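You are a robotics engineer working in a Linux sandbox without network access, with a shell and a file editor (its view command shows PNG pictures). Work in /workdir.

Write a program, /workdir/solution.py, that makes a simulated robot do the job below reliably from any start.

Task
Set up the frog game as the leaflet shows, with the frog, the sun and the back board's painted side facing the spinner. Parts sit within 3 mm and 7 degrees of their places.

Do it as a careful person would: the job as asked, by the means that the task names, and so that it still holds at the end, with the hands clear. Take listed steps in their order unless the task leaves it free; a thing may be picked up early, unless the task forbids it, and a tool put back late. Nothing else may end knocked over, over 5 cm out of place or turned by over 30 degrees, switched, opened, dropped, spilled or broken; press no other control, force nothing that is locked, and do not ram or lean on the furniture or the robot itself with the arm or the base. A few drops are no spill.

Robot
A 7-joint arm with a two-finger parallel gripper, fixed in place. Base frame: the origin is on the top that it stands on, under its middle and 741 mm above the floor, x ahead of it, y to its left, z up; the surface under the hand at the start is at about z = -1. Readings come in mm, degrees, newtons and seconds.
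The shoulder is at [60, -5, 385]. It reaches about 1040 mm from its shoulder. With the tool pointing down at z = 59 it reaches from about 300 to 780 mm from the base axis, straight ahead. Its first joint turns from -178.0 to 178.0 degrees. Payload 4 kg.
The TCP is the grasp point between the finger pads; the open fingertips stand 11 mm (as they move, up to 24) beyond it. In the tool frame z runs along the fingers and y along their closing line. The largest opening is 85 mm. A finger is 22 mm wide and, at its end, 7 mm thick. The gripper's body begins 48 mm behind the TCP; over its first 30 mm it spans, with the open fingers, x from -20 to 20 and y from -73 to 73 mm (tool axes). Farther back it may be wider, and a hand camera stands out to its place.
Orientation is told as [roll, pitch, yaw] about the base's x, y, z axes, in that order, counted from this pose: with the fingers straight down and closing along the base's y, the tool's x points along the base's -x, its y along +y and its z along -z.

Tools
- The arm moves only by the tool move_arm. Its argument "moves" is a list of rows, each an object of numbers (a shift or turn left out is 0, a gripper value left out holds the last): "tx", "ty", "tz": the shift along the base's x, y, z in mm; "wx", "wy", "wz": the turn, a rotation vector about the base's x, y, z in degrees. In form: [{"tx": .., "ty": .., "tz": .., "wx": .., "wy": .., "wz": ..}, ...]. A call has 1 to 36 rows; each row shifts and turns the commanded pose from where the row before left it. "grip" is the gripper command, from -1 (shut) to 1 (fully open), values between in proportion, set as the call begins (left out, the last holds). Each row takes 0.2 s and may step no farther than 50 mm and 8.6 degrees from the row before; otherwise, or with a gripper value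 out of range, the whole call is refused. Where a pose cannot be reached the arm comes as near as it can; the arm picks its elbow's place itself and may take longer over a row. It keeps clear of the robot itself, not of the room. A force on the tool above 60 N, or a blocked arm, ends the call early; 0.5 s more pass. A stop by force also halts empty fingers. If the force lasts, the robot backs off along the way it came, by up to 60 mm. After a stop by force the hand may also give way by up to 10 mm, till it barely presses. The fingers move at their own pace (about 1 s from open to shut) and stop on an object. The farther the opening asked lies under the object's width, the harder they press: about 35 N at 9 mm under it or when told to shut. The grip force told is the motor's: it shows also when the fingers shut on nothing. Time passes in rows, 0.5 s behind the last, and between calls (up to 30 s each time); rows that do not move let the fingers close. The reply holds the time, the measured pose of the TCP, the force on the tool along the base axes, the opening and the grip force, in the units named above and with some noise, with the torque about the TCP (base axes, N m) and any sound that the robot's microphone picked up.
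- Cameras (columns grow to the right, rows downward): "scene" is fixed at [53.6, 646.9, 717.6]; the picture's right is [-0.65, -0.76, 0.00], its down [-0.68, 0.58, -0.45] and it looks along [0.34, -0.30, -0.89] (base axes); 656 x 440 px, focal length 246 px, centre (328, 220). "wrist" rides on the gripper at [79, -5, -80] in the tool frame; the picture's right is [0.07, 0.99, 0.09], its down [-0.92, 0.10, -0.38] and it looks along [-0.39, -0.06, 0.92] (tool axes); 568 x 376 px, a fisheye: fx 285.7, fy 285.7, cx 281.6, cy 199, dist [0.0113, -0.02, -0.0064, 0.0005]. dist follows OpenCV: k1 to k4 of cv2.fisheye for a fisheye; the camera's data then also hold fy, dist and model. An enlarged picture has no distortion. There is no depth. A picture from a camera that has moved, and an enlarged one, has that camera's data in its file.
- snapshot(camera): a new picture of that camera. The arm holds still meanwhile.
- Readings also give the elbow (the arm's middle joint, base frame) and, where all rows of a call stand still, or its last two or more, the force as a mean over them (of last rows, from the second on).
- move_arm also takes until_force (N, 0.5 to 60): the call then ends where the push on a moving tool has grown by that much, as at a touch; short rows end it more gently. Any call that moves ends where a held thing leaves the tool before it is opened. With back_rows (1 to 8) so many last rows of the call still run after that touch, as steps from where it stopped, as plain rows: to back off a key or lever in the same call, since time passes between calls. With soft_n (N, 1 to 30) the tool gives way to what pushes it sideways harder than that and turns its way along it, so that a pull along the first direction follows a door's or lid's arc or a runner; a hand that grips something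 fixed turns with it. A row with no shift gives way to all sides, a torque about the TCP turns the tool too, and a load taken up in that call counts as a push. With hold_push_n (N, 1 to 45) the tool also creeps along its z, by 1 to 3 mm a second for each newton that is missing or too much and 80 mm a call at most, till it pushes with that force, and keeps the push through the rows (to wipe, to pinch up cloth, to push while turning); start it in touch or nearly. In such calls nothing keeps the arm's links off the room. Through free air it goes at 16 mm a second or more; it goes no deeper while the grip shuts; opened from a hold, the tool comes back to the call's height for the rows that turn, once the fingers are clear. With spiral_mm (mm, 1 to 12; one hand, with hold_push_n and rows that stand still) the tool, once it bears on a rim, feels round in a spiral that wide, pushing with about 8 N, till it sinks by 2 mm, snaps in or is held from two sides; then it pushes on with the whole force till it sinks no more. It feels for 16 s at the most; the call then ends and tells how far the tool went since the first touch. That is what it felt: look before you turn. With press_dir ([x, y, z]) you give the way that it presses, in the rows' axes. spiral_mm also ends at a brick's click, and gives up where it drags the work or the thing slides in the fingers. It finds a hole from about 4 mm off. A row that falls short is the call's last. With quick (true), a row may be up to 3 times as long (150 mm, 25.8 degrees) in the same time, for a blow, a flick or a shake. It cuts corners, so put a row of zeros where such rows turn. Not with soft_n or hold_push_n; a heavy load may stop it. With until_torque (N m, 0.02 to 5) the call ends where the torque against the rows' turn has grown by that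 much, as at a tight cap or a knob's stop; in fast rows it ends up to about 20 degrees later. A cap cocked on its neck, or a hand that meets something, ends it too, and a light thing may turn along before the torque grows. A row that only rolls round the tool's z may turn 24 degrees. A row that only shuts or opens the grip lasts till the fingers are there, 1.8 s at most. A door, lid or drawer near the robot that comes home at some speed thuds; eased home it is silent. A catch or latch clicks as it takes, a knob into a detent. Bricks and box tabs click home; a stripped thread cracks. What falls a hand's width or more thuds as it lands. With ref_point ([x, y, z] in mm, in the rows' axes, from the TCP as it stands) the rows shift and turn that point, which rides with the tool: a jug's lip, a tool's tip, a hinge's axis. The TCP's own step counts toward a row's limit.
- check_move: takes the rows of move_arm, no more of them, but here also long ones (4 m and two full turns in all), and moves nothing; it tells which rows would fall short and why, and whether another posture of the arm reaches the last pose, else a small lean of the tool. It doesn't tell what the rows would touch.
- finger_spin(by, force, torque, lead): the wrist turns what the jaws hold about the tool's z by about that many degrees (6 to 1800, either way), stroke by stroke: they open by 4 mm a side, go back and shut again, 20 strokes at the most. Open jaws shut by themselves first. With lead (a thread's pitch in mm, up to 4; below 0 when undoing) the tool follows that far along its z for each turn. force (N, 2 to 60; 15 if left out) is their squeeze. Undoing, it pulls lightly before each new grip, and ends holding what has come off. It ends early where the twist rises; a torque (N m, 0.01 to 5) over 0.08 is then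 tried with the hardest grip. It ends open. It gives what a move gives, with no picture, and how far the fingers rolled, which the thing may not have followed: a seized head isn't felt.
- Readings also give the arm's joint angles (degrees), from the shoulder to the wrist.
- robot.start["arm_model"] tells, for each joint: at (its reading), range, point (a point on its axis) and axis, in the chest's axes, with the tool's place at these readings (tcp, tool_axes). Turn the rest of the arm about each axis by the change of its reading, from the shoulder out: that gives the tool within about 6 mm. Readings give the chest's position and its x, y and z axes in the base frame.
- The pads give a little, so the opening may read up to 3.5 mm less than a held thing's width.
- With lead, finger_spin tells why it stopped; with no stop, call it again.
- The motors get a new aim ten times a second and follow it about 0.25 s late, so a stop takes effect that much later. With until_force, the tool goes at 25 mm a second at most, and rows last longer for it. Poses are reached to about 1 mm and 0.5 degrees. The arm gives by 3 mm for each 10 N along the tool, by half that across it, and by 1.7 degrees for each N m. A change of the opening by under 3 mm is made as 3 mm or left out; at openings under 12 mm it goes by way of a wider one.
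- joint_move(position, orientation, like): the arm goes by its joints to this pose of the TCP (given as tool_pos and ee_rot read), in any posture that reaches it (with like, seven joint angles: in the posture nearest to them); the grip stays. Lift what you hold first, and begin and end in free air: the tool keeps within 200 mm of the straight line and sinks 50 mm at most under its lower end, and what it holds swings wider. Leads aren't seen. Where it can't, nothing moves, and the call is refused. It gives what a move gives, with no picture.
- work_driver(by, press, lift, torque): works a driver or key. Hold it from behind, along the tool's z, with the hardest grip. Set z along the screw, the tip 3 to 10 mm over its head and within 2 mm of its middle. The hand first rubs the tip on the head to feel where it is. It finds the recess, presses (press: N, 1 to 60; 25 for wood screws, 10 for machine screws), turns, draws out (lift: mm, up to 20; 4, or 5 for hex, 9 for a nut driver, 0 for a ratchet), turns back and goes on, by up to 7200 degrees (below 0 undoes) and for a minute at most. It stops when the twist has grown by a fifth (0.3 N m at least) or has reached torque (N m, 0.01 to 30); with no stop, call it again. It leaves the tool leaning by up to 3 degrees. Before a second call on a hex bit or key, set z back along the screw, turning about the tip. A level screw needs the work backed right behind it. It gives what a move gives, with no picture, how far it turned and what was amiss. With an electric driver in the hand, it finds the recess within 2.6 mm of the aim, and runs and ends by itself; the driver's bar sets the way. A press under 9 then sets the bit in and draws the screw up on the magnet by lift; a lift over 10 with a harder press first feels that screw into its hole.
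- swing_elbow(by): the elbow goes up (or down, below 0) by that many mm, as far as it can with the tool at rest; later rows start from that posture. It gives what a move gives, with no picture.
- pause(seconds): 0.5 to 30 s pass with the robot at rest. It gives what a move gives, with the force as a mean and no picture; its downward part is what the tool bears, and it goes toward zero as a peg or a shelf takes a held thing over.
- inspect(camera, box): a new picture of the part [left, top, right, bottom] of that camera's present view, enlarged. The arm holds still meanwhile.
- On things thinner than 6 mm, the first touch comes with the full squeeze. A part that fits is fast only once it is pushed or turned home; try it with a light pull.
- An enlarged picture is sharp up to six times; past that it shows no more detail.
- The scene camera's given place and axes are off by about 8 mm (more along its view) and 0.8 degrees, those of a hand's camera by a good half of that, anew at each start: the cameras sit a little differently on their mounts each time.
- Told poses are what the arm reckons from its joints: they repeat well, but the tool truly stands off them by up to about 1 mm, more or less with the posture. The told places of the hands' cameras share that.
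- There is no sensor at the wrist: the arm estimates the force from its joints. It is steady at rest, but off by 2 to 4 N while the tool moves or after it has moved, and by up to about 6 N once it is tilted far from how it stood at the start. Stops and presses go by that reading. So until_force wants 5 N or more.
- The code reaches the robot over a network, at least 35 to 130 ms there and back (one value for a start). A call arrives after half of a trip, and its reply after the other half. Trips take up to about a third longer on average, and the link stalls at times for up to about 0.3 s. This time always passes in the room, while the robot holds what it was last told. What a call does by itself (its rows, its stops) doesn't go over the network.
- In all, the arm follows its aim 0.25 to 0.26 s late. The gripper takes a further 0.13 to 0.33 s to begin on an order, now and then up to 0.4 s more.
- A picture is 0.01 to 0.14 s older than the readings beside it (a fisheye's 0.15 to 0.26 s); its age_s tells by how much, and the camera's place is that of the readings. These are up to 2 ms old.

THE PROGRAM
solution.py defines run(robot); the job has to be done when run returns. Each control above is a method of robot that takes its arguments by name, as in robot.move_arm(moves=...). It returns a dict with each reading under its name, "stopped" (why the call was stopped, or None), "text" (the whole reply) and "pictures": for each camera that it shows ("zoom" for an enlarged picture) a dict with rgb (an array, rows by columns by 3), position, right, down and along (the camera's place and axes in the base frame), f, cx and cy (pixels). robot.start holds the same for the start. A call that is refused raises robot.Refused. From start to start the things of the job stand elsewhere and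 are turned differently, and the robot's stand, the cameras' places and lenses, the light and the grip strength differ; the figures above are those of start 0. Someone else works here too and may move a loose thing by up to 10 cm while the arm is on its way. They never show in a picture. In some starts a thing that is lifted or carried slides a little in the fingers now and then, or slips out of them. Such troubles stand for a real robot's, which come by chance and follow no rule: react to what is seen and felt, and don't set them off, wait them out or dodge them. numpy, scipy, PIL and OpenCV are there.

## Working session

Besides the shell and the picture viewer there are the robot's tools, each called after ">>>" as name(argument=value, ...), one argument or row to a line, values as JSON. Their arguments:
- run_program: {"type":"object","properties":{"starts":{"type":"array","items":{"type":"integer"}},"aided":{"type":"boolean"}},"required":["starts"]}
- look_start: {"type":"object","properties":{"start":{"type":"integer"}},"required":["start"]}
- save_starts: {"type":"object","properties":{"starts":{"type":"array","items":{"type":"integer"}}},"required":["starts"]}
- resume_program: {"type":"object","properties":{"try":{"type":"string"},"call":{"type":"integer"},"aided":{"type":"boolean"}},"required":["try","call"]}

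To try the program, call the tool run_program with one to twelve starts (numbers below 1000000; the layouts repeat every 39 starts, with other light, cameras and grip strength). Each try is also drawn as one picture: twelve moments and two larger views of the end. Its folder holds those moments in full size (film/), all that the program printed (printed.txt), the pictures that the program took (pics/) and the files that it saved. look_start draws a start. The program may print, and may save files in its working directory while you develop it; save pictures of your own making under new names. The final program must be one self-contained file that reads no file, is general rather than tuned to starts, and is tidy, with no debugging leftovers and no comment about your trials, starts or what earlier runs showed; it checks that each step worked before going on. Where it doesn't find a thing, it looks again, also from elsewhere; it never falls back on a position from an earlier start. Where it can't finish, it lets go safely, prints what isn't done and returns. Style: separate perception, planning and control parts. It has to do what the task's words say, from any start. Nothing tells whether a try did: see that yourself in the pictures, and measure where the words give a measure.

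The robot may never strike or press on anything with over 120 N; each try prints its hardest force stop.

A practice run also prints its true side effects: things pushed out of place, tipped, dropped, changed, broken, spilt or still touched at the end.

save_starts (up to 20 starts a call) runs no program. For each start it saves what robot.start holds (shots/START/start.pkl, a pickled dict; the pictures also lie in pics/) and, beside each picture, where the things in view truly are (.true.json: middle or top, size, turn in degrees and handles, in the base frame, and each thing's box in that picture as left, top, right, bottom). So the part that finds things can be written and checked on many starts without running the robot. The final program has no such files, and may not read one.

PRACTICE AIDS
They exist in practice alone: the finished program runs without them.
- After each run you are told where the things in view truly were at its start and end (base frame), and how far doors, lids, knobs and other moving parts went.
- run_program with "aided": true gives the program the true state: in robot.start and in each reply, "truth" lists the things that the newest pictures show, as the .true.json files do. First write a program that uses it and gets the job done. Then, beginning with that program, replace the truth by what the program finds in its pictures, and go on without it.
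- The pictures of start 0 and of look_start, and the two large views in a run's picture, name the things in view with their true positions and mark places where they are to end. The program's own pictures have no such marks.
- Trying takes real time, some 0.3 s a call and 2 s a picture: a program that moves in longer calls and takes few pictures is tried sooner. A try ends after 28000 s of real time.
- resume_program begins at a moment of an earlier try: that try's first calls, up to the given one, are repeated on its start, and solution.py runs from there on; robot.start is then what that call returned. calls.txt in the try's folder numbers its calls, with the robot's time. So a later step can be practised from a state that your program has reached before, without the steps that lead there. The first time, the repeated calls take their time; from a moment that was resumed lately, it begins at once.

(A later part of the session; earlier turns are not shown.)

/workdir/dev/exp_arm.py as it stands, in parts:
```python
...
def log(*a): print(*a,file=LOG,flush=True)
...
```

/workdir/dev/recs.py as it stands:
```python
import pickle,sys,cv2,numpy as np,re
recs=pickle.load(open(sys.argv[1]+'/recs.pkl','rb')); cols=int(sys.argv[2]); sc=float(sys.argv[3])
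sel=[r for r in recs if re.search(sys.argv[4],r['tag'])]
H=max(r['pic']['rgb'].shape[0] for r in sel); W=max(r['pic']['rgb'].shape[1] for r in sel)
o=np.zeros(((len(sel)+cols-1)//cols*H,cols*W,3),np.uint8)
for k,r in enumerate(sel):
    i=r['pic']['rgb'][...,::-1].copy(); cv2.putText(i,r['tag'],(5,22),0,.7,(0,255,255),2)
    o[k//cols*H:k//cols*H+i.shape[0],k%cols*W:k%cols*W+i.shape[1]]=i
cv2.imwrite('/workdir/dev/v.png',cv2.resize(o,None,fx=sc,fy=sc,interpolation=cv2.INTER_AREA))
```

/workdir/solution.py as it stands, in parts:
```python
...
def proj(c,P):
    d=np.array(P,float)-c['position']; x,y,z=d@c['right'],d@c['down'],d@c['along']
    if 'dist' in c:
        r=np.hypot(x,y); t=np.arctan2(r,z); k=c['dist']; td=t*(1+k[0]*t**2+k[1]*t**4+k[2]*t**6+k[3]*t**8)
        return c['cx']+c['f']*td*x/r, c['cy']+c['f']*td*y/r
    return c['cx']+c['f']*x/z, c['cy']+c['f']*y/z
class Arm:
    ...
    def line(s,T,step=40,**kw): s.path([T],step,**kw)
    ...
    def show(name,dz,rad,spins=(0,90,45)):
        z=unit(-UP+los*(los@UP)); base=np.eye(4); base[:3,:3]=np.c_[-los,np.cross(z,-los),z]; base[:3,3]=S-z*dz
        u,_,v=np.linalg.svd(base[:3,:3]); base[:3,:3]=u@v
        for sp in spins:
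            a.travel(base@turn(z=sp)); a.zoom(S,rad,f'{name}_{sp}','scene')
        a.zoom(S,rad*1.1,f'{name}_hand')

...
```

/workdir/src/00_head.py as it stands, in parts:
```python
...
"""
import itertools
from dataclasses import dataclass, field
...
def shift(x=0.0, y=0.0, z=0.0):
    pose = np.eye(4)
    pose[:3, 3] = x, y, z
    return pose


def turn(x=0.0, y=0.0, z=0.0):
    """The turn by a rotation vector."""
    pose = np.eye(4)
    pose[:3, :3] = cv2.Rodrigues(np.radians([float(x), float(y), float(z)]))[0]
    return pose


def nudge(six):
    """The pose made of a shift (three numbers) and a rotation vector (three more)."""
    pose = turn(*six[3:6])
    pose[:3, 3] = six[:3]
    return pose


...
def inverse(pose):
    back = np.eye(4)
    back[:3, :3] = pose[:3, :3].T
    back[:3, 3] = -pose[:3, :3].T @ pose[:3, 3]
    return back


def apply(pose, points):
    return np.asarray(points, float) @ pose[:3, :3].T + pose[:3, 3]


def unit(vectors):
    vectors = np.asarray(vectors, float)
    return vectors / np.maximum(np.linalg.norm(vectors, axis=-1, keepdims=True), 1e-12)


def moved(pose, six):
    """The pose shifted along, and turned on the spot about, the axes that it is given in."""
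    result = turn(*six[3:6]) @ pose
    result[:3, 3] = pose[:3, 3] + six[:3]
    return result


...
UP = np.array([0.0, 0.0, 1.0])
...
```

>>> run_program(
  starts=[47],
  aided=true,
)

```text
start 47: the program ran to its end; ended at 94 s after 59 calls; force stops 0; side effects: none; picture: runs/010_start47/film.png
truly, at the start (base frame, mm): frog game deck middle [542.0, 73.0, 27.0], turned -135.0 degrees; spinner post middle [803.0, 256.0, 28.0], turned -42.0 degrees; spinner post middle [388.0, -65.0, 28.0], turned -122.0 degrees; spinner middle [306.0, -38.0, 30.0], turned 57.0 degrees; bridge middle [700.0, 351.0, 30.0], turned 135.0 degrees; bridge middle [631.0, 283.0, 30.0], turned -45.0 degrees; brass frog middle [734.0, 195.0, 34.0], turned 135.0 degrees; painted back board middle [304.0, -149.0, 55.0], turned -45.0 degrees; sun face middle [434.0, -142.0, 50.0], turned 45.0 degrees; spinner board middle [350.0, -103.0, 13.0], turned -135.0 degrees
truly, at the end (base frame, mm): frog game deck middle [542.0, 73.0, 27.0], turned -135.0 degrees; spinner post middle [803.0, 256.0, 28.0], turned -42.0 degrees; spinner post middle [388.0, -65.0, 28.0], turned -122.0 degrees; spinner middle [306.0, -38.0, 30.0], turned 57.0 degrees; bridge middle [700.0, 351.0, 30.0], turned 135.0 degrees; bridge middle [631.0, 283.0, 30.0], turned -45.0 degrees; brass frog middle [734.0, 196.0, 34.0], turned 135.0 degrees; painted back board middle [306.0, -149.0, 55.0], turned -45.0 degrees; sun face middle [434.0, -142.0, 50.0], turned 45.0 degrees; spinner board middle [350.0, -103.0, 13.0], turned -135.0 degrees
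```

```bash
cd /workdir && R=$(ls -d runs/* | tail -1); echo $R; grep -e == -e grip -e until -e "\['" $R/log.txt | grep -v swing | sed -e 's/ J \[[^]]*\]//' | cut -c1-200; python3 dev/recs.py $R 4 0.66 '_(0|90|45|135|180|hand|gripped)$'
```

```text
runs/010_start47
== {'name': 'brass frog', 'centre': [734.0, 195.0, 34.0], 'size': [56.0, 70.0, 66.0], 'yaw': 135.0, 'tilt': 0, 'foot_top_z': [1.0, 67.0]} 44.99999999999999
9.7 grip 85 [439.1, 136.4, 427.6] [0.0, 0.0, -160.1] F [0.0, -1.4, -0.1] gap 85.3 0.1 None ['mean force: [-0.01, -1.4, -0.14]']
17.6 {'until_force': 12} [733.1, 195.6, 38.4] [0.0, 0.0, -135.1] F [-0.1, -0.4, 0.7] gap 85.3 0.1 None []
19.7 grip 0 [733.1, 195.5, 38.9] [0.1, 0.1, -135.1] F [0.1, -0.8, 0.1] gap 55.9 47.5 None ['mean force: [0.15, -0.72, 0.55]']
49.0 {'until_force': 10} [734.0, 195.5, 38.9] [0.2, 0.1, -135.0] F [1.0, 0.0, 0.8] gap 55.9 47.4 None []
50.4 grip 85 [734.1, 195.4, 37.0] [0.2, 0.1, -135.0] F [0.4, -0.5, 1.2] gap 85.3 0.1 None ['mean force: [0.26, -0.44, 1.33]']
== {'name': 'painted back board', 'centre': [304.0, -149.0, 55.0], 'size': [237.0, 15.0, 109.0], 'yaw': -45.0, 'tilt': 0, 'foot_top_z': [1.0, 110.0]} -45.00000000000001
53.2 grip 45 [733.0, 195.3, 188.1] [0.2, 0.2, -135.0] F [0.4, -0.7, -0.2] gap 45.1 0.1 None ['mean force: [0.31, -0.91, 0.12]']
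62.4 {'until_force': 12} [304.8, -149.5, 80.0] [-0.3, -0.2, 135.1] F [0.4, -1.2, 1.6] gap 45.1 0.0 None []
63.9 grip 0 [304.7, -149.6, 79.9] [-0.2, -0.2, 134.8] F [0.1, 0.3, 2.3] gap 15.1 49.5 None ['mean force: [0.28, 0.13, 2.31]']
91.0 {'until_force': 10} [305.4, -149.9, 80.1] [-0.4, -0.1, 134.7] F [-1.5, 0.5, 6.0] gap 15.1 49.7 None []
92.8 grip 45 [305.4, -150.0, 80.2] [-0.5, -0.1, 134.7] F [-0.3, -0.4, 1.4] gap 45.1 0.1 None ['mean force: [-0.32, -0.36, 1.15]']
```

View /workdir/dev/v.png

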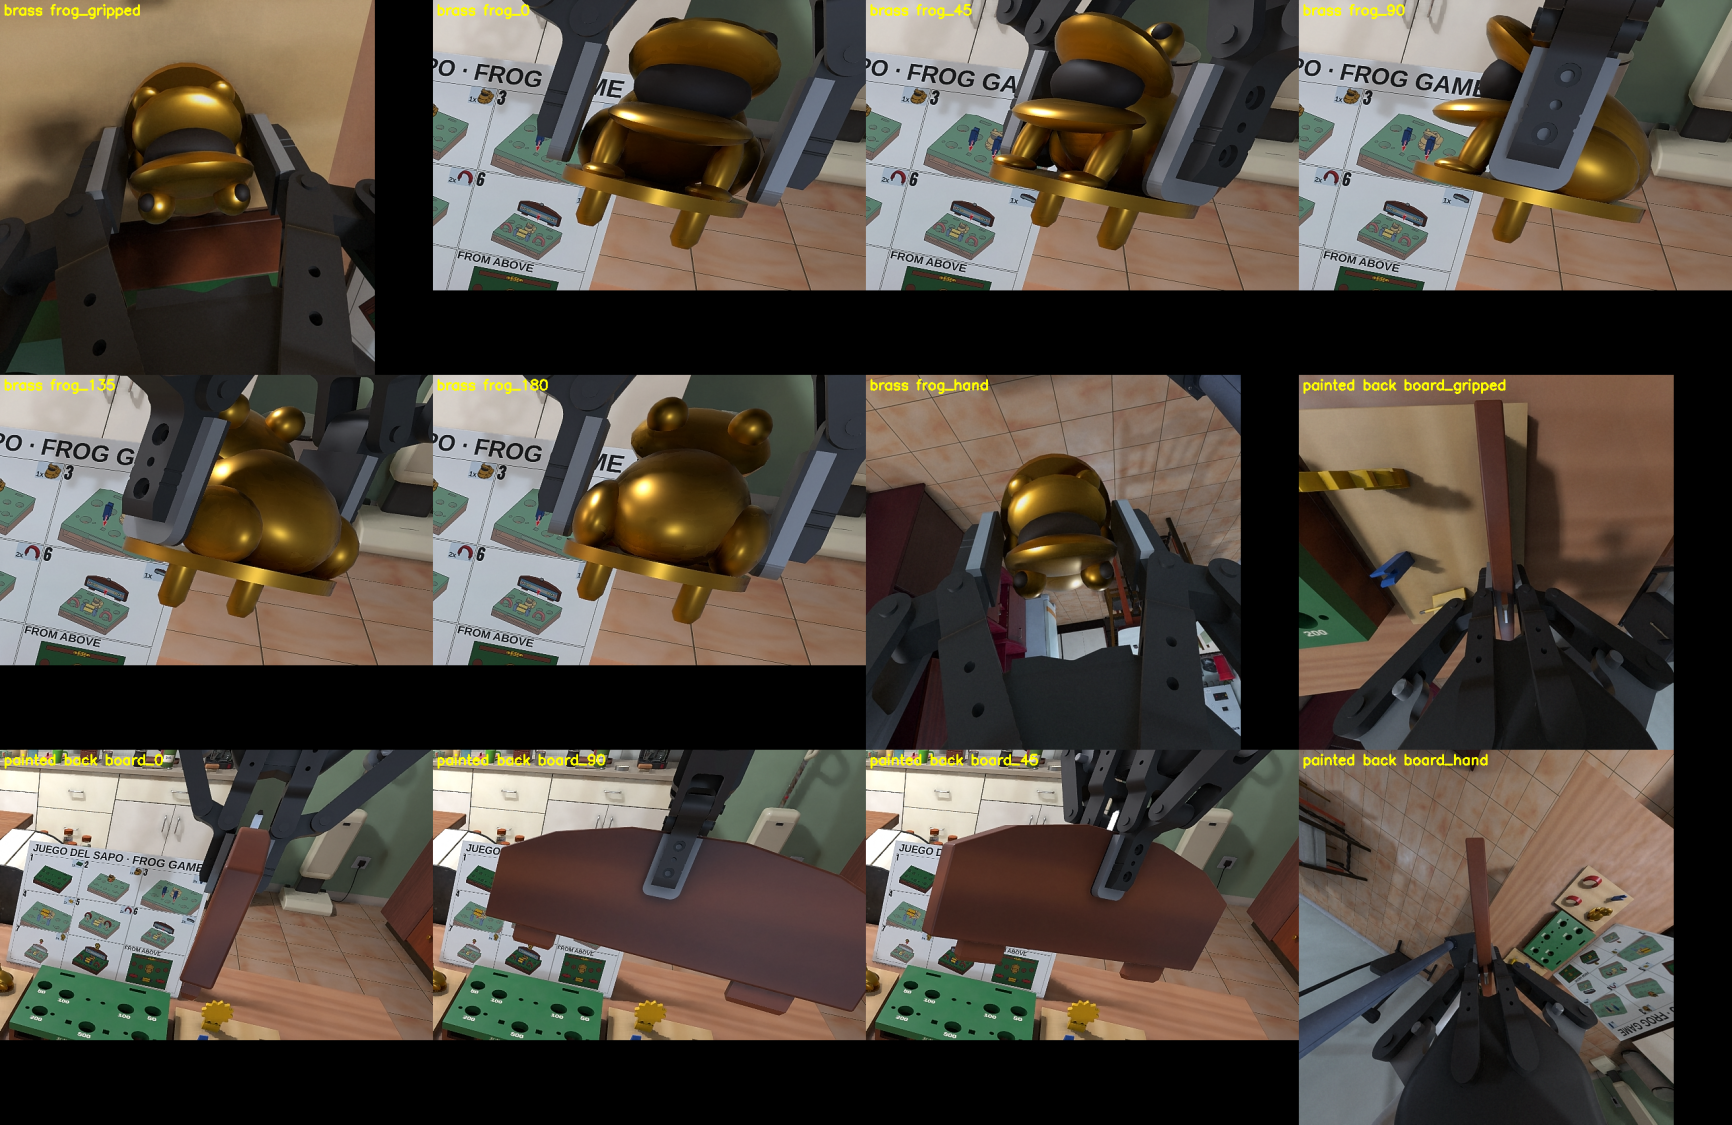

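```bash
cd /workdir
cat > dev/rect.py <<'E'
import pickle,sys,cv2,numpy as np
exec(open('src/00_head.py').read())
recs={r['tag']:r for f in('008_start8','010_start47') for r in pickle.load(open(f'runs/{f}/recs.pkl','rb'))}
def rect(tag,half,zc,px=600,k=1.081,hh=None):
    r=recs[tag];c=r['pic'];T=r['pose']; ax=T[:3,0] if tag.endswith('_90') else T[:3,1]; hh=hh or half
    u,v=np.meshgrid(np.linspace(-half,half,int(px*half/hh)),np.linspace(-hh,hh,px)+zc)
    X=T[:3,3]+k*(u[...,None]*ax+v[...,None]*T[:3,2])-c['position']
    z=X@c['along']; im=cv2.remap(c['rgb'][...,::-1],(X@c['right']/z*c['f']+c['cx']-.5).astype('f4'),(X@c['down']/z*c['f']+c['cy']-.5).astype('f4'),cv2.INTER_CUBIC)
    im=(255*(im/255)**.7).astype('u1'); o=im.copy(); q=px/2/hh
    for g in range(-200,201,10):
        x=int((g+half)*q); y=int((g-zc+hh)*q)
        cv2.line(o,(x,0),(x,px),(255,255,255)); cv2.line(o,(0,y),(o.shape[1],y),(255,255,255))
        for i in(o,im): cv2.putText(i,str(g),(x-10,px-4),0,.45,(0,0,255),1); cv2.putText(i,str(g),(0,y+4),0,.45,(0,0,255),1)
    return cv2.addWeighted(im,.6,o,.4,0)
a=np.hstack([rect('spinner post_0',35,14),rect('sun face_90',40,14),rect('bridge_90',40,22)])
b=np.hstack([rect('brass frog_0',42,3),rect('brass frog_90',42,3),rect('brass frog_180',42,3)])
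c=np.hstack([rect('spinner_0',22,14,500),rect('painted back board_90',143,28,500,hh=55)])
cv2.imwrite('dev/v.png',np.vstack([a,b,c]))
E
python3 dev/rect.py
```

```text
(no output)
```

View /workdir/dev/v.png

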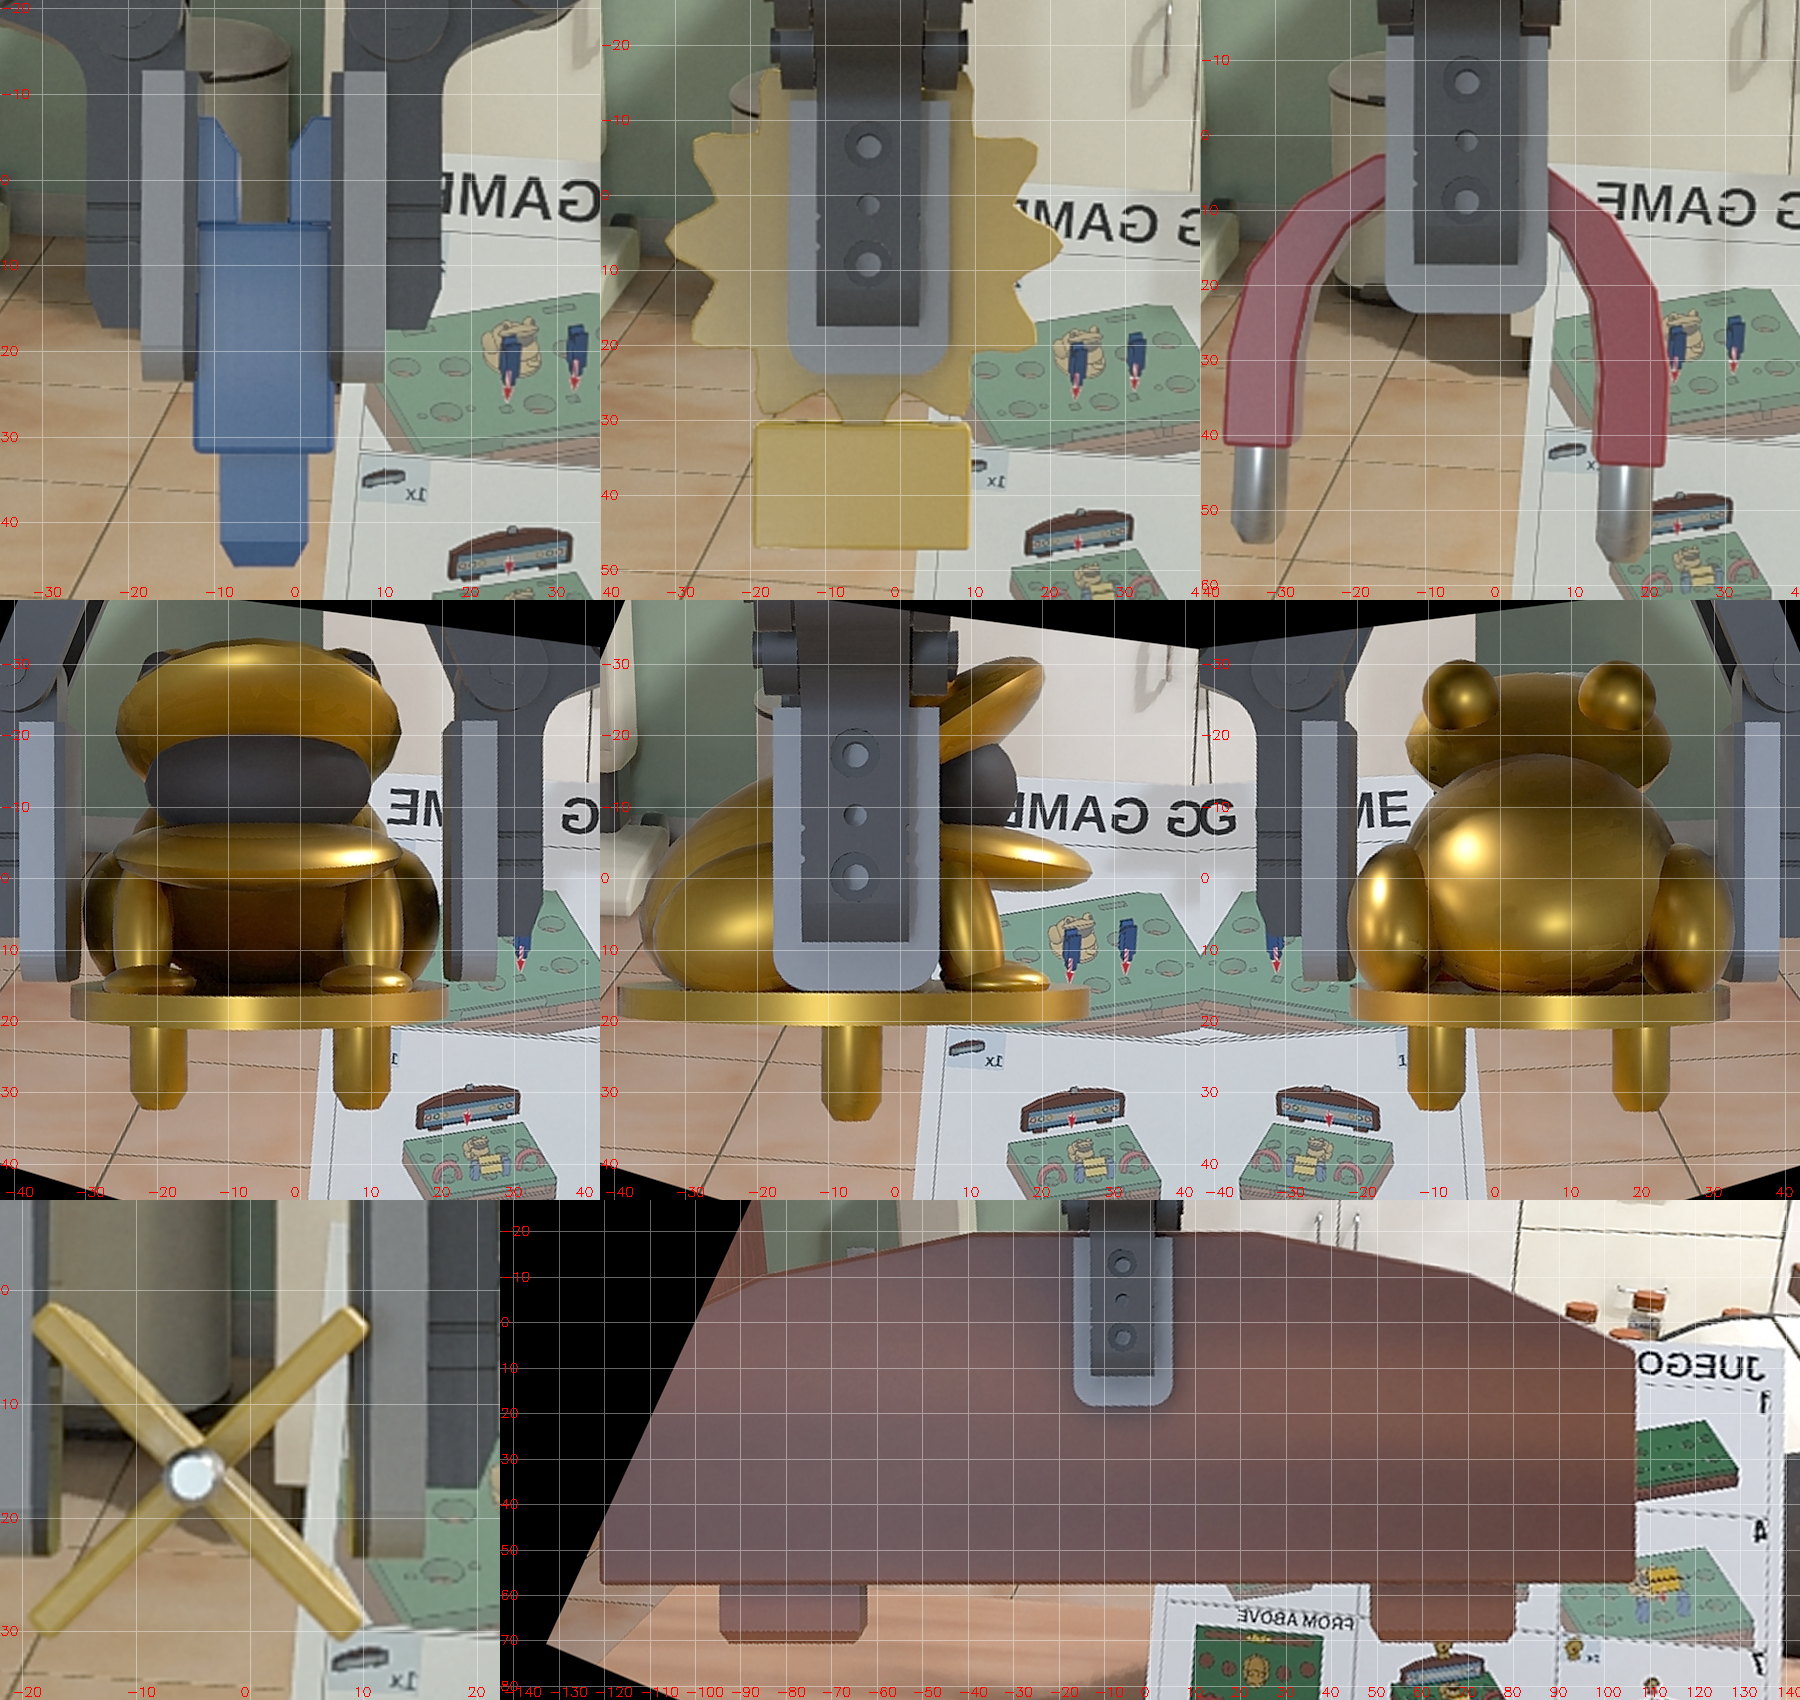

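```bash
cd /workdir
cat > src/10_models.py <<'E'
# ======================================================================================
# Models: the game's pieces at their nominal size, and the hand
# ======================================================================================
# A part's origin is where it bears on its seat; z is up and its front looks along -y.

def box(xs, ys, zs, bevel=0.0):
    """Corners of a box between the given pairs of limits."""
    limits = np.sort(np.array([xs, ys, zs], float), axis=1)
    corners = []
    for axis in range(3 if bevel else 1):
        inset = limits + [bevel, -bevel]
        inset[axis] = limits[axis]
        corners += itertools.product(*inset)
    return np.array(corners)


def both(half):
    return -half, half


def prism(outline, thickness):
    """An outline of (x, z) pairs, drawn out along y."""
    return np.array([(x, y, z) for x, z in outline for y in both(thickness / 2)], float)


def ring(count):
    angles = np.arange(count) * 2 * np.pi / count
    return np.c_[np.cos(angles), np.sin(angles)]


def column(section, levels, x=0.0):
    """A section of (x, y) pairs, stacked at levels of (height, x factor, y factor)."""
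    return np.array([(x + a * u, b * v, z) for z, a, b in levels for u, v in section], float)


def ellipsoid(centre, radii, pitch=0.0):
    levels = [(np.sin(a), np.cos(a), np.cos(a)) for a in np.radians(np.arange(-81, 82, 18))]
    return apply(shift(*centre) @ turn(x=pitch), column(ring(20), levels) * radii)


SQUARE = [(1, 1), (-1, 1), (-1, -1), (1, -1)]
PEG = 13.0


def peg(section, half_x, half_y, x=0.0):
    return column(section, [(0, half_x, half_y), (3 - PEG, half_x, half_y),
                            (-PEG, half_x - 1.7, half_y - 1.7)], x)


class Shape:
    """A union of convex pieces. The first ones wear the thing's paint; the trim does not."""

    def __init__(self, painted, trim=(), pegs=(), scale=1.0):
        self.pieces = [np.asarray(p, float) * scale for p in (*painted, *trim, *pegs)]
        self.painted = len(painted)
        self.unsunk = len(painted) + len(trim)
        self.corners = np.vstack(self.pieces)
        self.starts = np.cumsum([0] + [len(p) for p in self.pieces])
        low, high = (f(np.vstack(self.pieces[:self.painted]), axis=0) for f in (np.min, np.max))
        self.middle = (low + high) / 2
        self.radius = np.linalg.norm(self.corners - self.middle, axis=1).max()

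    @functools.cached_property
    def planes(self):
        return [np.unique(ConvexHull(p).equations.round(4), axis=0) for p in self.pieces]

    @functools.cached_property
    def skin(self):
        """Points a few mm apart all over the surface."""
        points = []
        for piece in self.pieces:
            spacing = 2.5 if np.ptp(piece, axis=0).min() < 32 else 7.0
            cloud = []
            for a, b, c in piece[ConvexHull(piece).simplices]:
                count = int(max(np.linalg.norm([b - a, c - a, c - b], axis=1)) / spacing) + 1
                i, j = np.triu_indices(count + 1)
                cloud.append(a + np.outer(i, b - a) / count + np.outer(j - i, c - a) / count)
            cloud = np.vstack(cloud)
            points.append(cloud[np.unique(np.round(cloud / spacing), axis=0, return_index=True)[1]])
        return np.vstack(points)

    def distance(self, points):
        """About how far the nearest of the points is from the shape; below 0 inside it."""
        return min((points @ p[:, :3].T + p[:, 3]).max(axis=1).min() for p in self.planes)

    def hides(self, eye, points, margin):
        """Which points are out of the eye's sight behind the shape, grown by a margin."""
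        hidden = np.zeros(len(points), bool)
        for planes in self.planes[:self.unsunk]:
            start = planes[:, :3] @ eye + planes[:, 3] - margin
            slope = (points - eye) @ planes[:, :3].T
            cross = -start / np.where(np.abs(slope) < 1e-9, 1e-9, slope)
            enter = np.where(slope < 0, cross, 0.0).max(axis=1)
            leave = np.where(slope < 0, 1.0, cross).min(axis=1)
            hidden |= np.maximum(enter, 0.0) < np.minimum(leave, 1.0)
        return hidden


def frog_shape(scale):
    painted = [column(ring(28), [(0, 26, 32), (4.5, 26, 32)]),
               ellipsoid((0, 7, 20.5), (18, 23, 14.5), -30),
               ellipsoid((0, -13, 23), (18.5, 20, 3.5), 10),
               ellipsoid((0, -9, 38), (18.5, 19, 6.5), -30)]
    for side in both(1):
        painted += [ellipsoid((side * 19.5, 12, 14), (6.3, 16, 10)),
                    ellipsoid((side * 11, -8, 44), (5.3, 5.3, 5.3)),
                    ellipsoid((side * 14, -16, 13), (3.6, 3.6, 10))]
    mouth = ellipsoid((0, -10, 31), (15, 13, 8))
    return Shape(painted, [mouth], [peg(ring(12), 4, 4, x) for x in both(14)], scale)


def post_shape(scale):
    painted = [box(both(7), both(8), (0, 26.5), 0.5)]
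    for side in both(1):
        painted.append(np.vstack([box(both(7), (side * 3, side * 8), (25, 35), 0.5),
                                  box(both(7), (side * 5.3, side * 8), (34, 38), 0.5)]))
    return Shape(painted, [], [peg(SQUARE, 5, 5)], scale)


def spinner_shape(scale):
    blades = [apply(turn(x=a), box(both(23), both(18), both(1.4), 0.4)) for a in both(45)]
    axle = apply(turn(y=90), column(ring(12), [(z, 2.5, 2.5) for z in both(44)]))
    return Shape(blades, [axle], [], scale)


def bridge_shape(scale):
    section = box((19.5, 28.5), both(8), both(0.5), 0.5) * [1, 1, 0]
    joints = [section] + [apply(shift(z=12) @ turn(y=-22.5 * i), section) for i in range(9)]
    joints.append(section * [-1, 1, 1])
    painted = [np.unique(np.vstack(pair), axis=0) for pair in zip(joints, joints[1:])]
    return Shape(painted, [], [peg(ring(12), 3.6, 3.6, x) for x in both(24)], scale)


def tenon():
    return peg(SQUARE, 8, 3) * [1, 1, -1]


def back_board_shape(scale):
    half = np.array([(110, 0), (110, 50), (75, 66), (30, 75)], float)
    inset = half - 0.6 * np.array([(1, -1), (1, 0.6), (0.3, 1), (0.1, 1)])
    panel = np.vstack([prism(np.vstack([h, h * [-1, 1]]), t) for h, t in ((half, 12.8), (inset, 14))])
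    return Shape([panel], [tenon() + [0, 0, 75]], [peg(SQUARE, 15, 4, x) for x in both(70)], scale)


def sun_shape(scale):
    centre = shift(z=39.5)
    ray = prism([(-5.2, 19.3), (5.2, 19.3), (0.7, 25), (-0.7, 25), (0, 0)], 8)
    painted = [box(both(14), both(7), (0, 16), 0.5), apply(centre, prism(ring(24) * 19.5, 8))]
    painted += [apply(centre @ turn(y=30 * i), ray) for i in range(12)]
    return Shape(painted, [], [], scale)


DECK_HALF = (130.0, 100.0)
DECK_HEIGHT = 55.0
TRAY_HEIGHT = 16.0
# The deck's holes, each mirrored in x: (x, y, radius) and (x, y, half length, half width).
ROUND_HOLES = [(103, 35, 15), (56, 23, 15), (89, -45, 15), (0, -55, 15),
               (14, 23, 4.7), (65, -45, 4.3), (113, -45, 4.3)]
SQUARE_HOLES = [(70, 88, 15.7, 4.7), (33, -55, 5.7, 5.7)]


def deck_shape(scale):
    """The deck's origin is the middle of its top."""
    return Shape([box(both(DECK_HALF[0]), both(DECK_HALF[1]), (-DECK_HEIGHT, 0))], scale=scale)


def deck_rims():
    """Points on the rims of the deck's holes, and the way from each into its hole."""
    points, inward = [], []
    for x, y, radius in ROUND_HOLES:
        spokes = ring(24 if radius > 10 else 12)
        for mirrored in {x, -x}:
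            points.append(spokes * radius + [mirrored, y])
            inward.append(-spokes)
    for (x, y, *half), side, spoke in itertools.product(SQUARE_HOLES, both(1), ring(4)):
        along = np.outer(np.linspace(-0.6, 0.6, 4), spoke[::-1])
        points.append((spoke + along) * half + [side * x, y])
        inward.append(np.tile(-spoke, (4, 1)))
    return tuple(np.pad(np.vstack(rows), ((0, 0), (0, 1))) for rows in (points, inward))


def fingertip(gap):
    """How far the fingertips stand beyond the TCP: the fingers swing on parallel links."""
    return np.sqrt(57.5 ** 2 - (gap / 2 - 5.7) ** 2) - 33.0


@functools.lru_cache(maxsize=None)
def hand_shape(gap):
    """The hand in the tool frame, at an opening in whole mm."""
    tip, inner = fingertip(gap), gap / 2
    finger = [np.vstack([box(both(11), (inner, inner + 7.5), (tip - 37.5, tip - 4)),
                         box(both(7.5), (inner, inner + 7.5), (tip - 1, tip))]),
              box(both(7.5), (inner + 2, inner + 13.5), (tip - 42, tip - 6)),
              np.vstack([box(both(14), (inner + 2, inner + 14), (tip - 50, tip - 38)),
                         box(both(14), (inner + 21, inner + 32), (tip - 57, tip - 47)),
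                         box(both(14), (25, 61 + gap / 9), (-90, -60 - gap / 4))]),
              np.vstack([box(both(19.5), (inner + 2, inner + 13), (tip - 50, tip - 39)),
                         box(both(19.5), (7, 20), (-84, -72))])]
    body = [np.vstack([box(both(18), both(22), (-70, -62)),
                       column(ring(12), [(-86, 39, 44), (-135, 40, 44)])]),
            column(ring(12), [(-130, 47, 47), (-350, 52, 52)]),
            box((-72, -35), both(22), (-138, -88)),
            np.vstack([box((60, 108), both(24), (-118, -70)), box((35, 40), both(8), (-135, -120))]),
            box((40, 94), both(46), (-180, -143))]
    return Shape(finger + [piece * [1, -1, 1] for piece in finger] + body)


E
sed -i 's/^import itertools/import functools\nimport itertools/' src/00_head.py
cat > src/20_camera.py <<'E'
# ======================================================================================
# Perception: pictures and edge fitting
# ======================================================================================

def camera_pose(picture):
    pose = shift(*picture["position"])
    axes = np.column_stack([picture[name] for name in ("right", "down", "along")])
    pose[:3, :3] = Rotation.from_matrix(axes).as_matrix()
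    return pose


class HandCamera:
    """The wrist camera's lens, its told place on the tool, and the error of that place."""

    def __init__(self, picture, tool):
        self.told = inverse(tool) @ camera_pose(picture)
        self.error = np.eye(4)
        self.focal = picture["f"]
        self.centre = np.array([picture["cx"], picture["cy"]])
        self.distortion = picture["dist"]
        self.size = np.array(picture["rgb"].shape[1::-1])

    @property
    def mount(self):
        return self.told @ self.error

    def frame(self, points):
        """The box in the fisheye picture around points given in the tool frame."""
        rays = apply(inverse(self.mount), points)
        angle = np.minimum(np.arctan2(np.hypot(rays[:, 0], rays[:, 1]), rays[:, 2]), 1.2)
        bent = angle * (1 + sum(k * angle ** (2 * i + 2) for i, k in enumerate(self.distortion)))
        pixels = self.centre + self.focal * bent[:, None] * unit(rays[:, :2])
        low = np.clip(pixels.min(axis=0), 0, self.size - 40)
        high = np.clip(pixels.max(axis=0), low + 40, self.size)
        return [float(v) for v in (*low, *high)]


class View:
    """An enlarged, distortion-free picture from the wrist camera."""

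    def __init__(self, picture, camera, gap):
        self.rgb = picture["rgb"].astype(np.float32)
        self.focal = picture["f"]
        self.centre = np.array([picture["cx"], picture["cy"]]) - 0.5
        self.size = np.array(self.rgb.shape[1::-1])
        self.tool = camera_pose(picture) @ inverse(camera.told)
        self.camera = camera
        self.hand = hand_shape(int(round(gap)))
        self.paints = {}

    @property
    def pose(self):
        return self.tool @ self.camera.mount

    def pixels(self, rays):
        """Where points given in the camera's frame show."""
        return rays[..., :2] / np.maximum(rays[..., 2:], 1.0) * self.focal + self.centre

    def project(self, points):
        return self.pixels(apply(inverse(self.pose), points))

    def shows(self, rays, blockers=(), margin=1.5):
        """Which points, given in the camera's frame, are in the picture and in plain sight."""
        pixels = self.pixels(rays)
        seen = np.all((pixels > 4) & (pixels < self.size - 5), axis=1) & (rays[:, 2] > 20)
        for shape, pose in [(self.hand, self.tool)] + [(b.shape, b.pose) for b in blockers]:
            local = inverse(pose) @ self.pose
            points = apply(local, rays)
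            beside = np.cross(unit(points - local[:3, 3]), shape.middle - local[:3, 3])
            near = seen & (np.linalg.norm(beside, axis=1) < shape.radius + margin)
            if near.any():
                seen[near] = ~shape.hides(local[:3, 3], points[near], margin)
        return seen


def sample(image, pixels):
    """The image's values at a 2-D array of pixel positions."""
    pixels = pixels.astype(np.float32)
    return cv2.remap(image, pixels[..., 0], pixels[..., 1], cv2.INTER_LINEAR,
                     borderMode=cv2.BORDER_REPLICATE)


@dataclass
class Edges:
    """Model points, with the places and normals of the picture edges that were found for them."""
    points: np.ndarray
    pixels: np.ndarray
    normals: np.ndarray
    sought: int


def trace(view, points, pixels, normals, reach, strength):
    """Looks along each normal, within a reach in pixels, for the best edge.

    strength(view, lines) rates every spot on the lines; 1 and more counts as an edge.
    """
    if not len(points):
        return Edges(points, pixels, normals, 0)
    steps = np.arange(-np.ceil(reach) - 5, np.ceil(reach) + 5.1, 0.5)
    rating = strength(view, pixels[:, None] + steps[:, None] * normals[:, None])[:, 9:-9]
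    steps = steps[10:-10]
    before, level, after = rating[:, :-2], rating[:, 1:-1], rating[:, 2:]
    peaks = (level >= before) & (level > after) & (level >= 1)
    best = np.argmax(peaks * np.sqrt(np.abs(level)) * np.exp(-0.7 * (steps / reach) ** 2), axis=1)
    found = peaks[np.arange(len(best)), best]
    before, level, after = (values[found, best[found]] for values in (before, level, after))
    offset = steps[best[found]] + 0.25 * (before - after) / (before - 2 * level + after)
    return Edges(points[found], pixels[found] + offset[:, None] * normals[found], normals[found],
                 len(points))


@dataclass
class Fit:
    values: np.ndarray
    matched: int
    sought: int

    @property
    def support(self):
        """The share of the visible outline that lies on picture edges."""
        return self.matched / max(self.sought, 12)


def fit_edges(views, place, find, spreads, reaches):
    """Fits values so that a model's edges fall on those in the pictures.

    place(values, index) gives the model's pose in a view's camera frame, and find(view, pose,
    reach) the edges near it. The values start at 0 and are expected within their spreads; the
    search narrows through the reaches (mm).
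    """
    spreads = np.asarray(spreads, float)
    values = np.zeros(len(spreads))

    def misses(trial, edges):
        rows = []
        for index, (view, found) in enumerate(zip(views, edges)):
            rays = apply(place(trial, index), found.points)
            rows.append(np.sum((view.pixels(rays) - found.pixels) * found.normals, axis=1))
        return np.concatenate(rows)

    for reach in reaches:
        edges, grain = [], []
        for index, view in enumerate(views):
            pose = place(values, index)
            edges.append(find(view, pose, reach))
            grain.append(apply(pose, edges[-1].points)[:, 2] / view.focal)
        grain = np.concatenate(grain)
        tolerance = np.maximum(0.5, 0.25 * reach / grain)
        for _ in range(3):
            miss = misses(values, edges)
            slopes = np.column_stack([(misses(values + step, edges) - miss) / 1e-3
                                      for step in np.diag(spreads * 1e-3)])
            weighted = slopes.T * (0.1 / (tolerance ** 2 + miss ** 2))
            values = values - spreads * np.linalg.solve(weighted @ slopes + np.eye(len(values)),
                                                        weighted @ miss + values / spreads)
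    close = np.abs(misses(values, edges)) < np.maximum(1.2, 0.5 / grain)
    return Fit(values, int(close.sum()), sum(found.sought for found in edges))


# ======================================================================================
# Perception: the deck
# ======================================================================================

RIMS, RIMS_INWARD = deck_rims()


def darkening(view, lines):
    light = sample(view.rgb, lines)[..., 1]
    return -gaussian_filter1d(light, 1.6, axis=1, order=1) / 1.2


def rim_edges(view, pose, reach, blockers=()):
    """The rims of the deck's holes; the pose includes the deck's scale."""
    seen = view.shows(apply(pose, RIMS), blockers)
    points, inward = RIMS[seen], RIMS_INWARD[seen]
    pixels, along, across = (view.pixels(apply(pose, points + 0.1 * step))
                             for step in (0, np.cross(inward, UP), inward))
    normals = unit((along - pixels)[:, ::-1] * [1, -1])
    normals *= np.sign(np.sum(normals * (across - pixels), axis=1, keepdims=True))
    return trace(view, points, pixels, normals, max(2.5, reach * view.focal / max(pose[2, 3], 80)),
                 darkening)


def scaled(scale):
    return np.diag([scale, scale, scale, 1.0])


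def spot_deck(view, height):
    """The rough pose and scale that best explain the green in a picture, seen at a height."""
    cell, half, low = 4.0, 50, np.array([-400.0, -900.0])
    grid = np.stack(np.meshgrid(np.arange(400), np.arange(500)), axis=-1) * cell + low
    pixels = view.project(np.dstack([grid, np.full(grid.shape[:2], height)]))
    red, green, blue = np.moveaxis(np.log(sample(cv2.blur(view.rgb, (2, 2)), pixels) + 8), -1, 0)
    top = np.clip((green - red) / 0.25, 0, 1) * (green > blue - 0.15)
    top = (top * np.all((pixels > 0) & (pixels < view.size), axis=-1)).astype(np.float32)
    x, y = np.meshgrid(*[np.arange(-200.0, 201.0)] * 2)
    outside = np.maximum(np.abs(x) - DECK_HALF[0], np.abs(y) - DECK_HALF[1])
    pattern = np.select([outside < 0, outside < 18], [1.0, -1.5], 0.0).astype(np.float32)
    for hole_x, hole_y, radius in ROUND_HOLES:
        pattern[np.hypot(np.abs(x) - hole_x, y - hole_y) < radius] = -3.0
    pattern = cv2.blur(pattern, (4, 4))
    best = (-np.inf, None, None)
    for scale, yaw in itertools.product((0.88, 0.94, 1.0, 1.06, 1.12), range(0, 360, 4)):
        warp = turn(z=yaw)[:2, :2] * scale / cell
        template = cv2.warpAffine(pattern, np.c_[warp, half - warp @ [200, 200]], (2 * half + 1,) * 2)
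        _, score, _, corner = cv2.minMaxLoc(cv2.matchTemplate(top, template / scale ** 2, cv2.TM_CCORR))
        if score > best[0]:
            best = (score, shift(*(np.add(corner, half) * cell + low), height) @ turn(z=yaw), scale)
    return best[1:]


def fit_deck(views, pose, scale, blockers=(), reaches=(6, 3, 1.5, 0.8), rise=3.0):
    """The deck's pose near a guess, and the fit; rise is the doubt about its height."""
    def placed(values):
        return moved(pose, np.r_[values[:3], 0, 0, values[3]])

    cameras = [inverse(view.pose) for view in views]
    fit = fit_edges(views, lambda values, i: cameras[i] @ placed(values) @ scaled(scale),
                    functools.partial(rim_edges, blockers=blockers), [8, 8, rise, 4], reaches)
    return placed(fit.values), fit


def calibrate(views, pose, scale):
    """Finds the camera's mounting error together with the deck's pose and scale.

    Each view may also be off a little by itself, as the arm's told poses are.
    """
    camera = views[0].camera
    cameras = [inverse(view.pose) for view in views]

    def placed(values):
        return moved(pose, np.r_[values[6:9], 0, 0, values[9]])

    def place(values, i):
        return (inverse(nudge(values[:6] + values[11 + 6 * i:17 + 6 * i])) @ cameras[i]
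                @ placed(values) @ scaled(scale + values[10]))

    spreads = [5, 5, 10, 0.7, 0.7, 0.7, 15, 15, 15, 4, 0.06]
    spreads += [0.25, 0.25, 0.25, 0.06, 0.06, 0.06] * len(views)
    fit = fit_edges(views, place, rim_edges, spreads, (12, 9, 6, 3, 1.5, 0.8))
    return camera.error @ nudge(fit.values[:6]), placed(fit.values), scale + fit.values[10], fit


E
python3 - <<'E'
import json,numpy as np
for s,pts in ((0,[(424,219),(481,277),(467,175),(552,205)]),(5,[(1797-1312,562-440),(1805-1312,694-440),(1940-1312,712-440)]),(1,[(748-656,280),(761-656,290),(703-656,360)]),(6,[(531,1155-880),(497,1215-880)])):
    c=json.load(open(f'/workdir/shots/{s}/pics/000_scene.json'))
    for u,v in pts:
        d=np.array(c['along'])+(u-c['cx'])/c['f']*np.array(c['right'])+(v-c['cy'])/c['f']*np.array(c['down'])
        print(s,(c['position']+d*(100-c['position'][2])/d[2]).round())
for s in range(39):
    t=[t for t in json.load(open(f'/workdir/shots/{s}/pics/000_scene.true.json'))['things'] if t['name']=='spinner']
    if t and np.hypot(t[0]['centre'][0]-60,t[0]['centre'][1])<225: print(s,t[0]['centre'],t[0]['yaw'])
E
```

```text
0 [118. 235. 100.]
0 [-81. 255. 100.]
0 [130.  14. 100.]
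0 [-95. -82. 100.]
5 [ 132. -115.  100.]
5 [148. 246. 100.]
5 [-79. 234. 100.]
1 [132. -25. 100.]
1 [162. -68. 100.]
1 [ 102. -206.  100.]
6 [  67. -362.  100.]
6 [120. -83. 100.]
9 [223.0, -43.0, 20.0] -124.0
12 [204.0, -17.0, 30.0] -57.0
16 [261.0, -60.0, 24.0] -120.0
18 [227.0, -113.0, 21.0] -95.0
19 [232.0, -55.0, 23.0] 64.0
25 [236.0, -38.0, 29.0] 19.0
26 [260.0, 53.0, 25.0] -179.0
29 [223.0, -49.0, 27.0] 32.0
30 [174.0, -122.0, 22.0] -21.0
35 [242.0, -64.0, 21.0] 27.0
38 [240.0, 48.0, 27.0] 40.0
```

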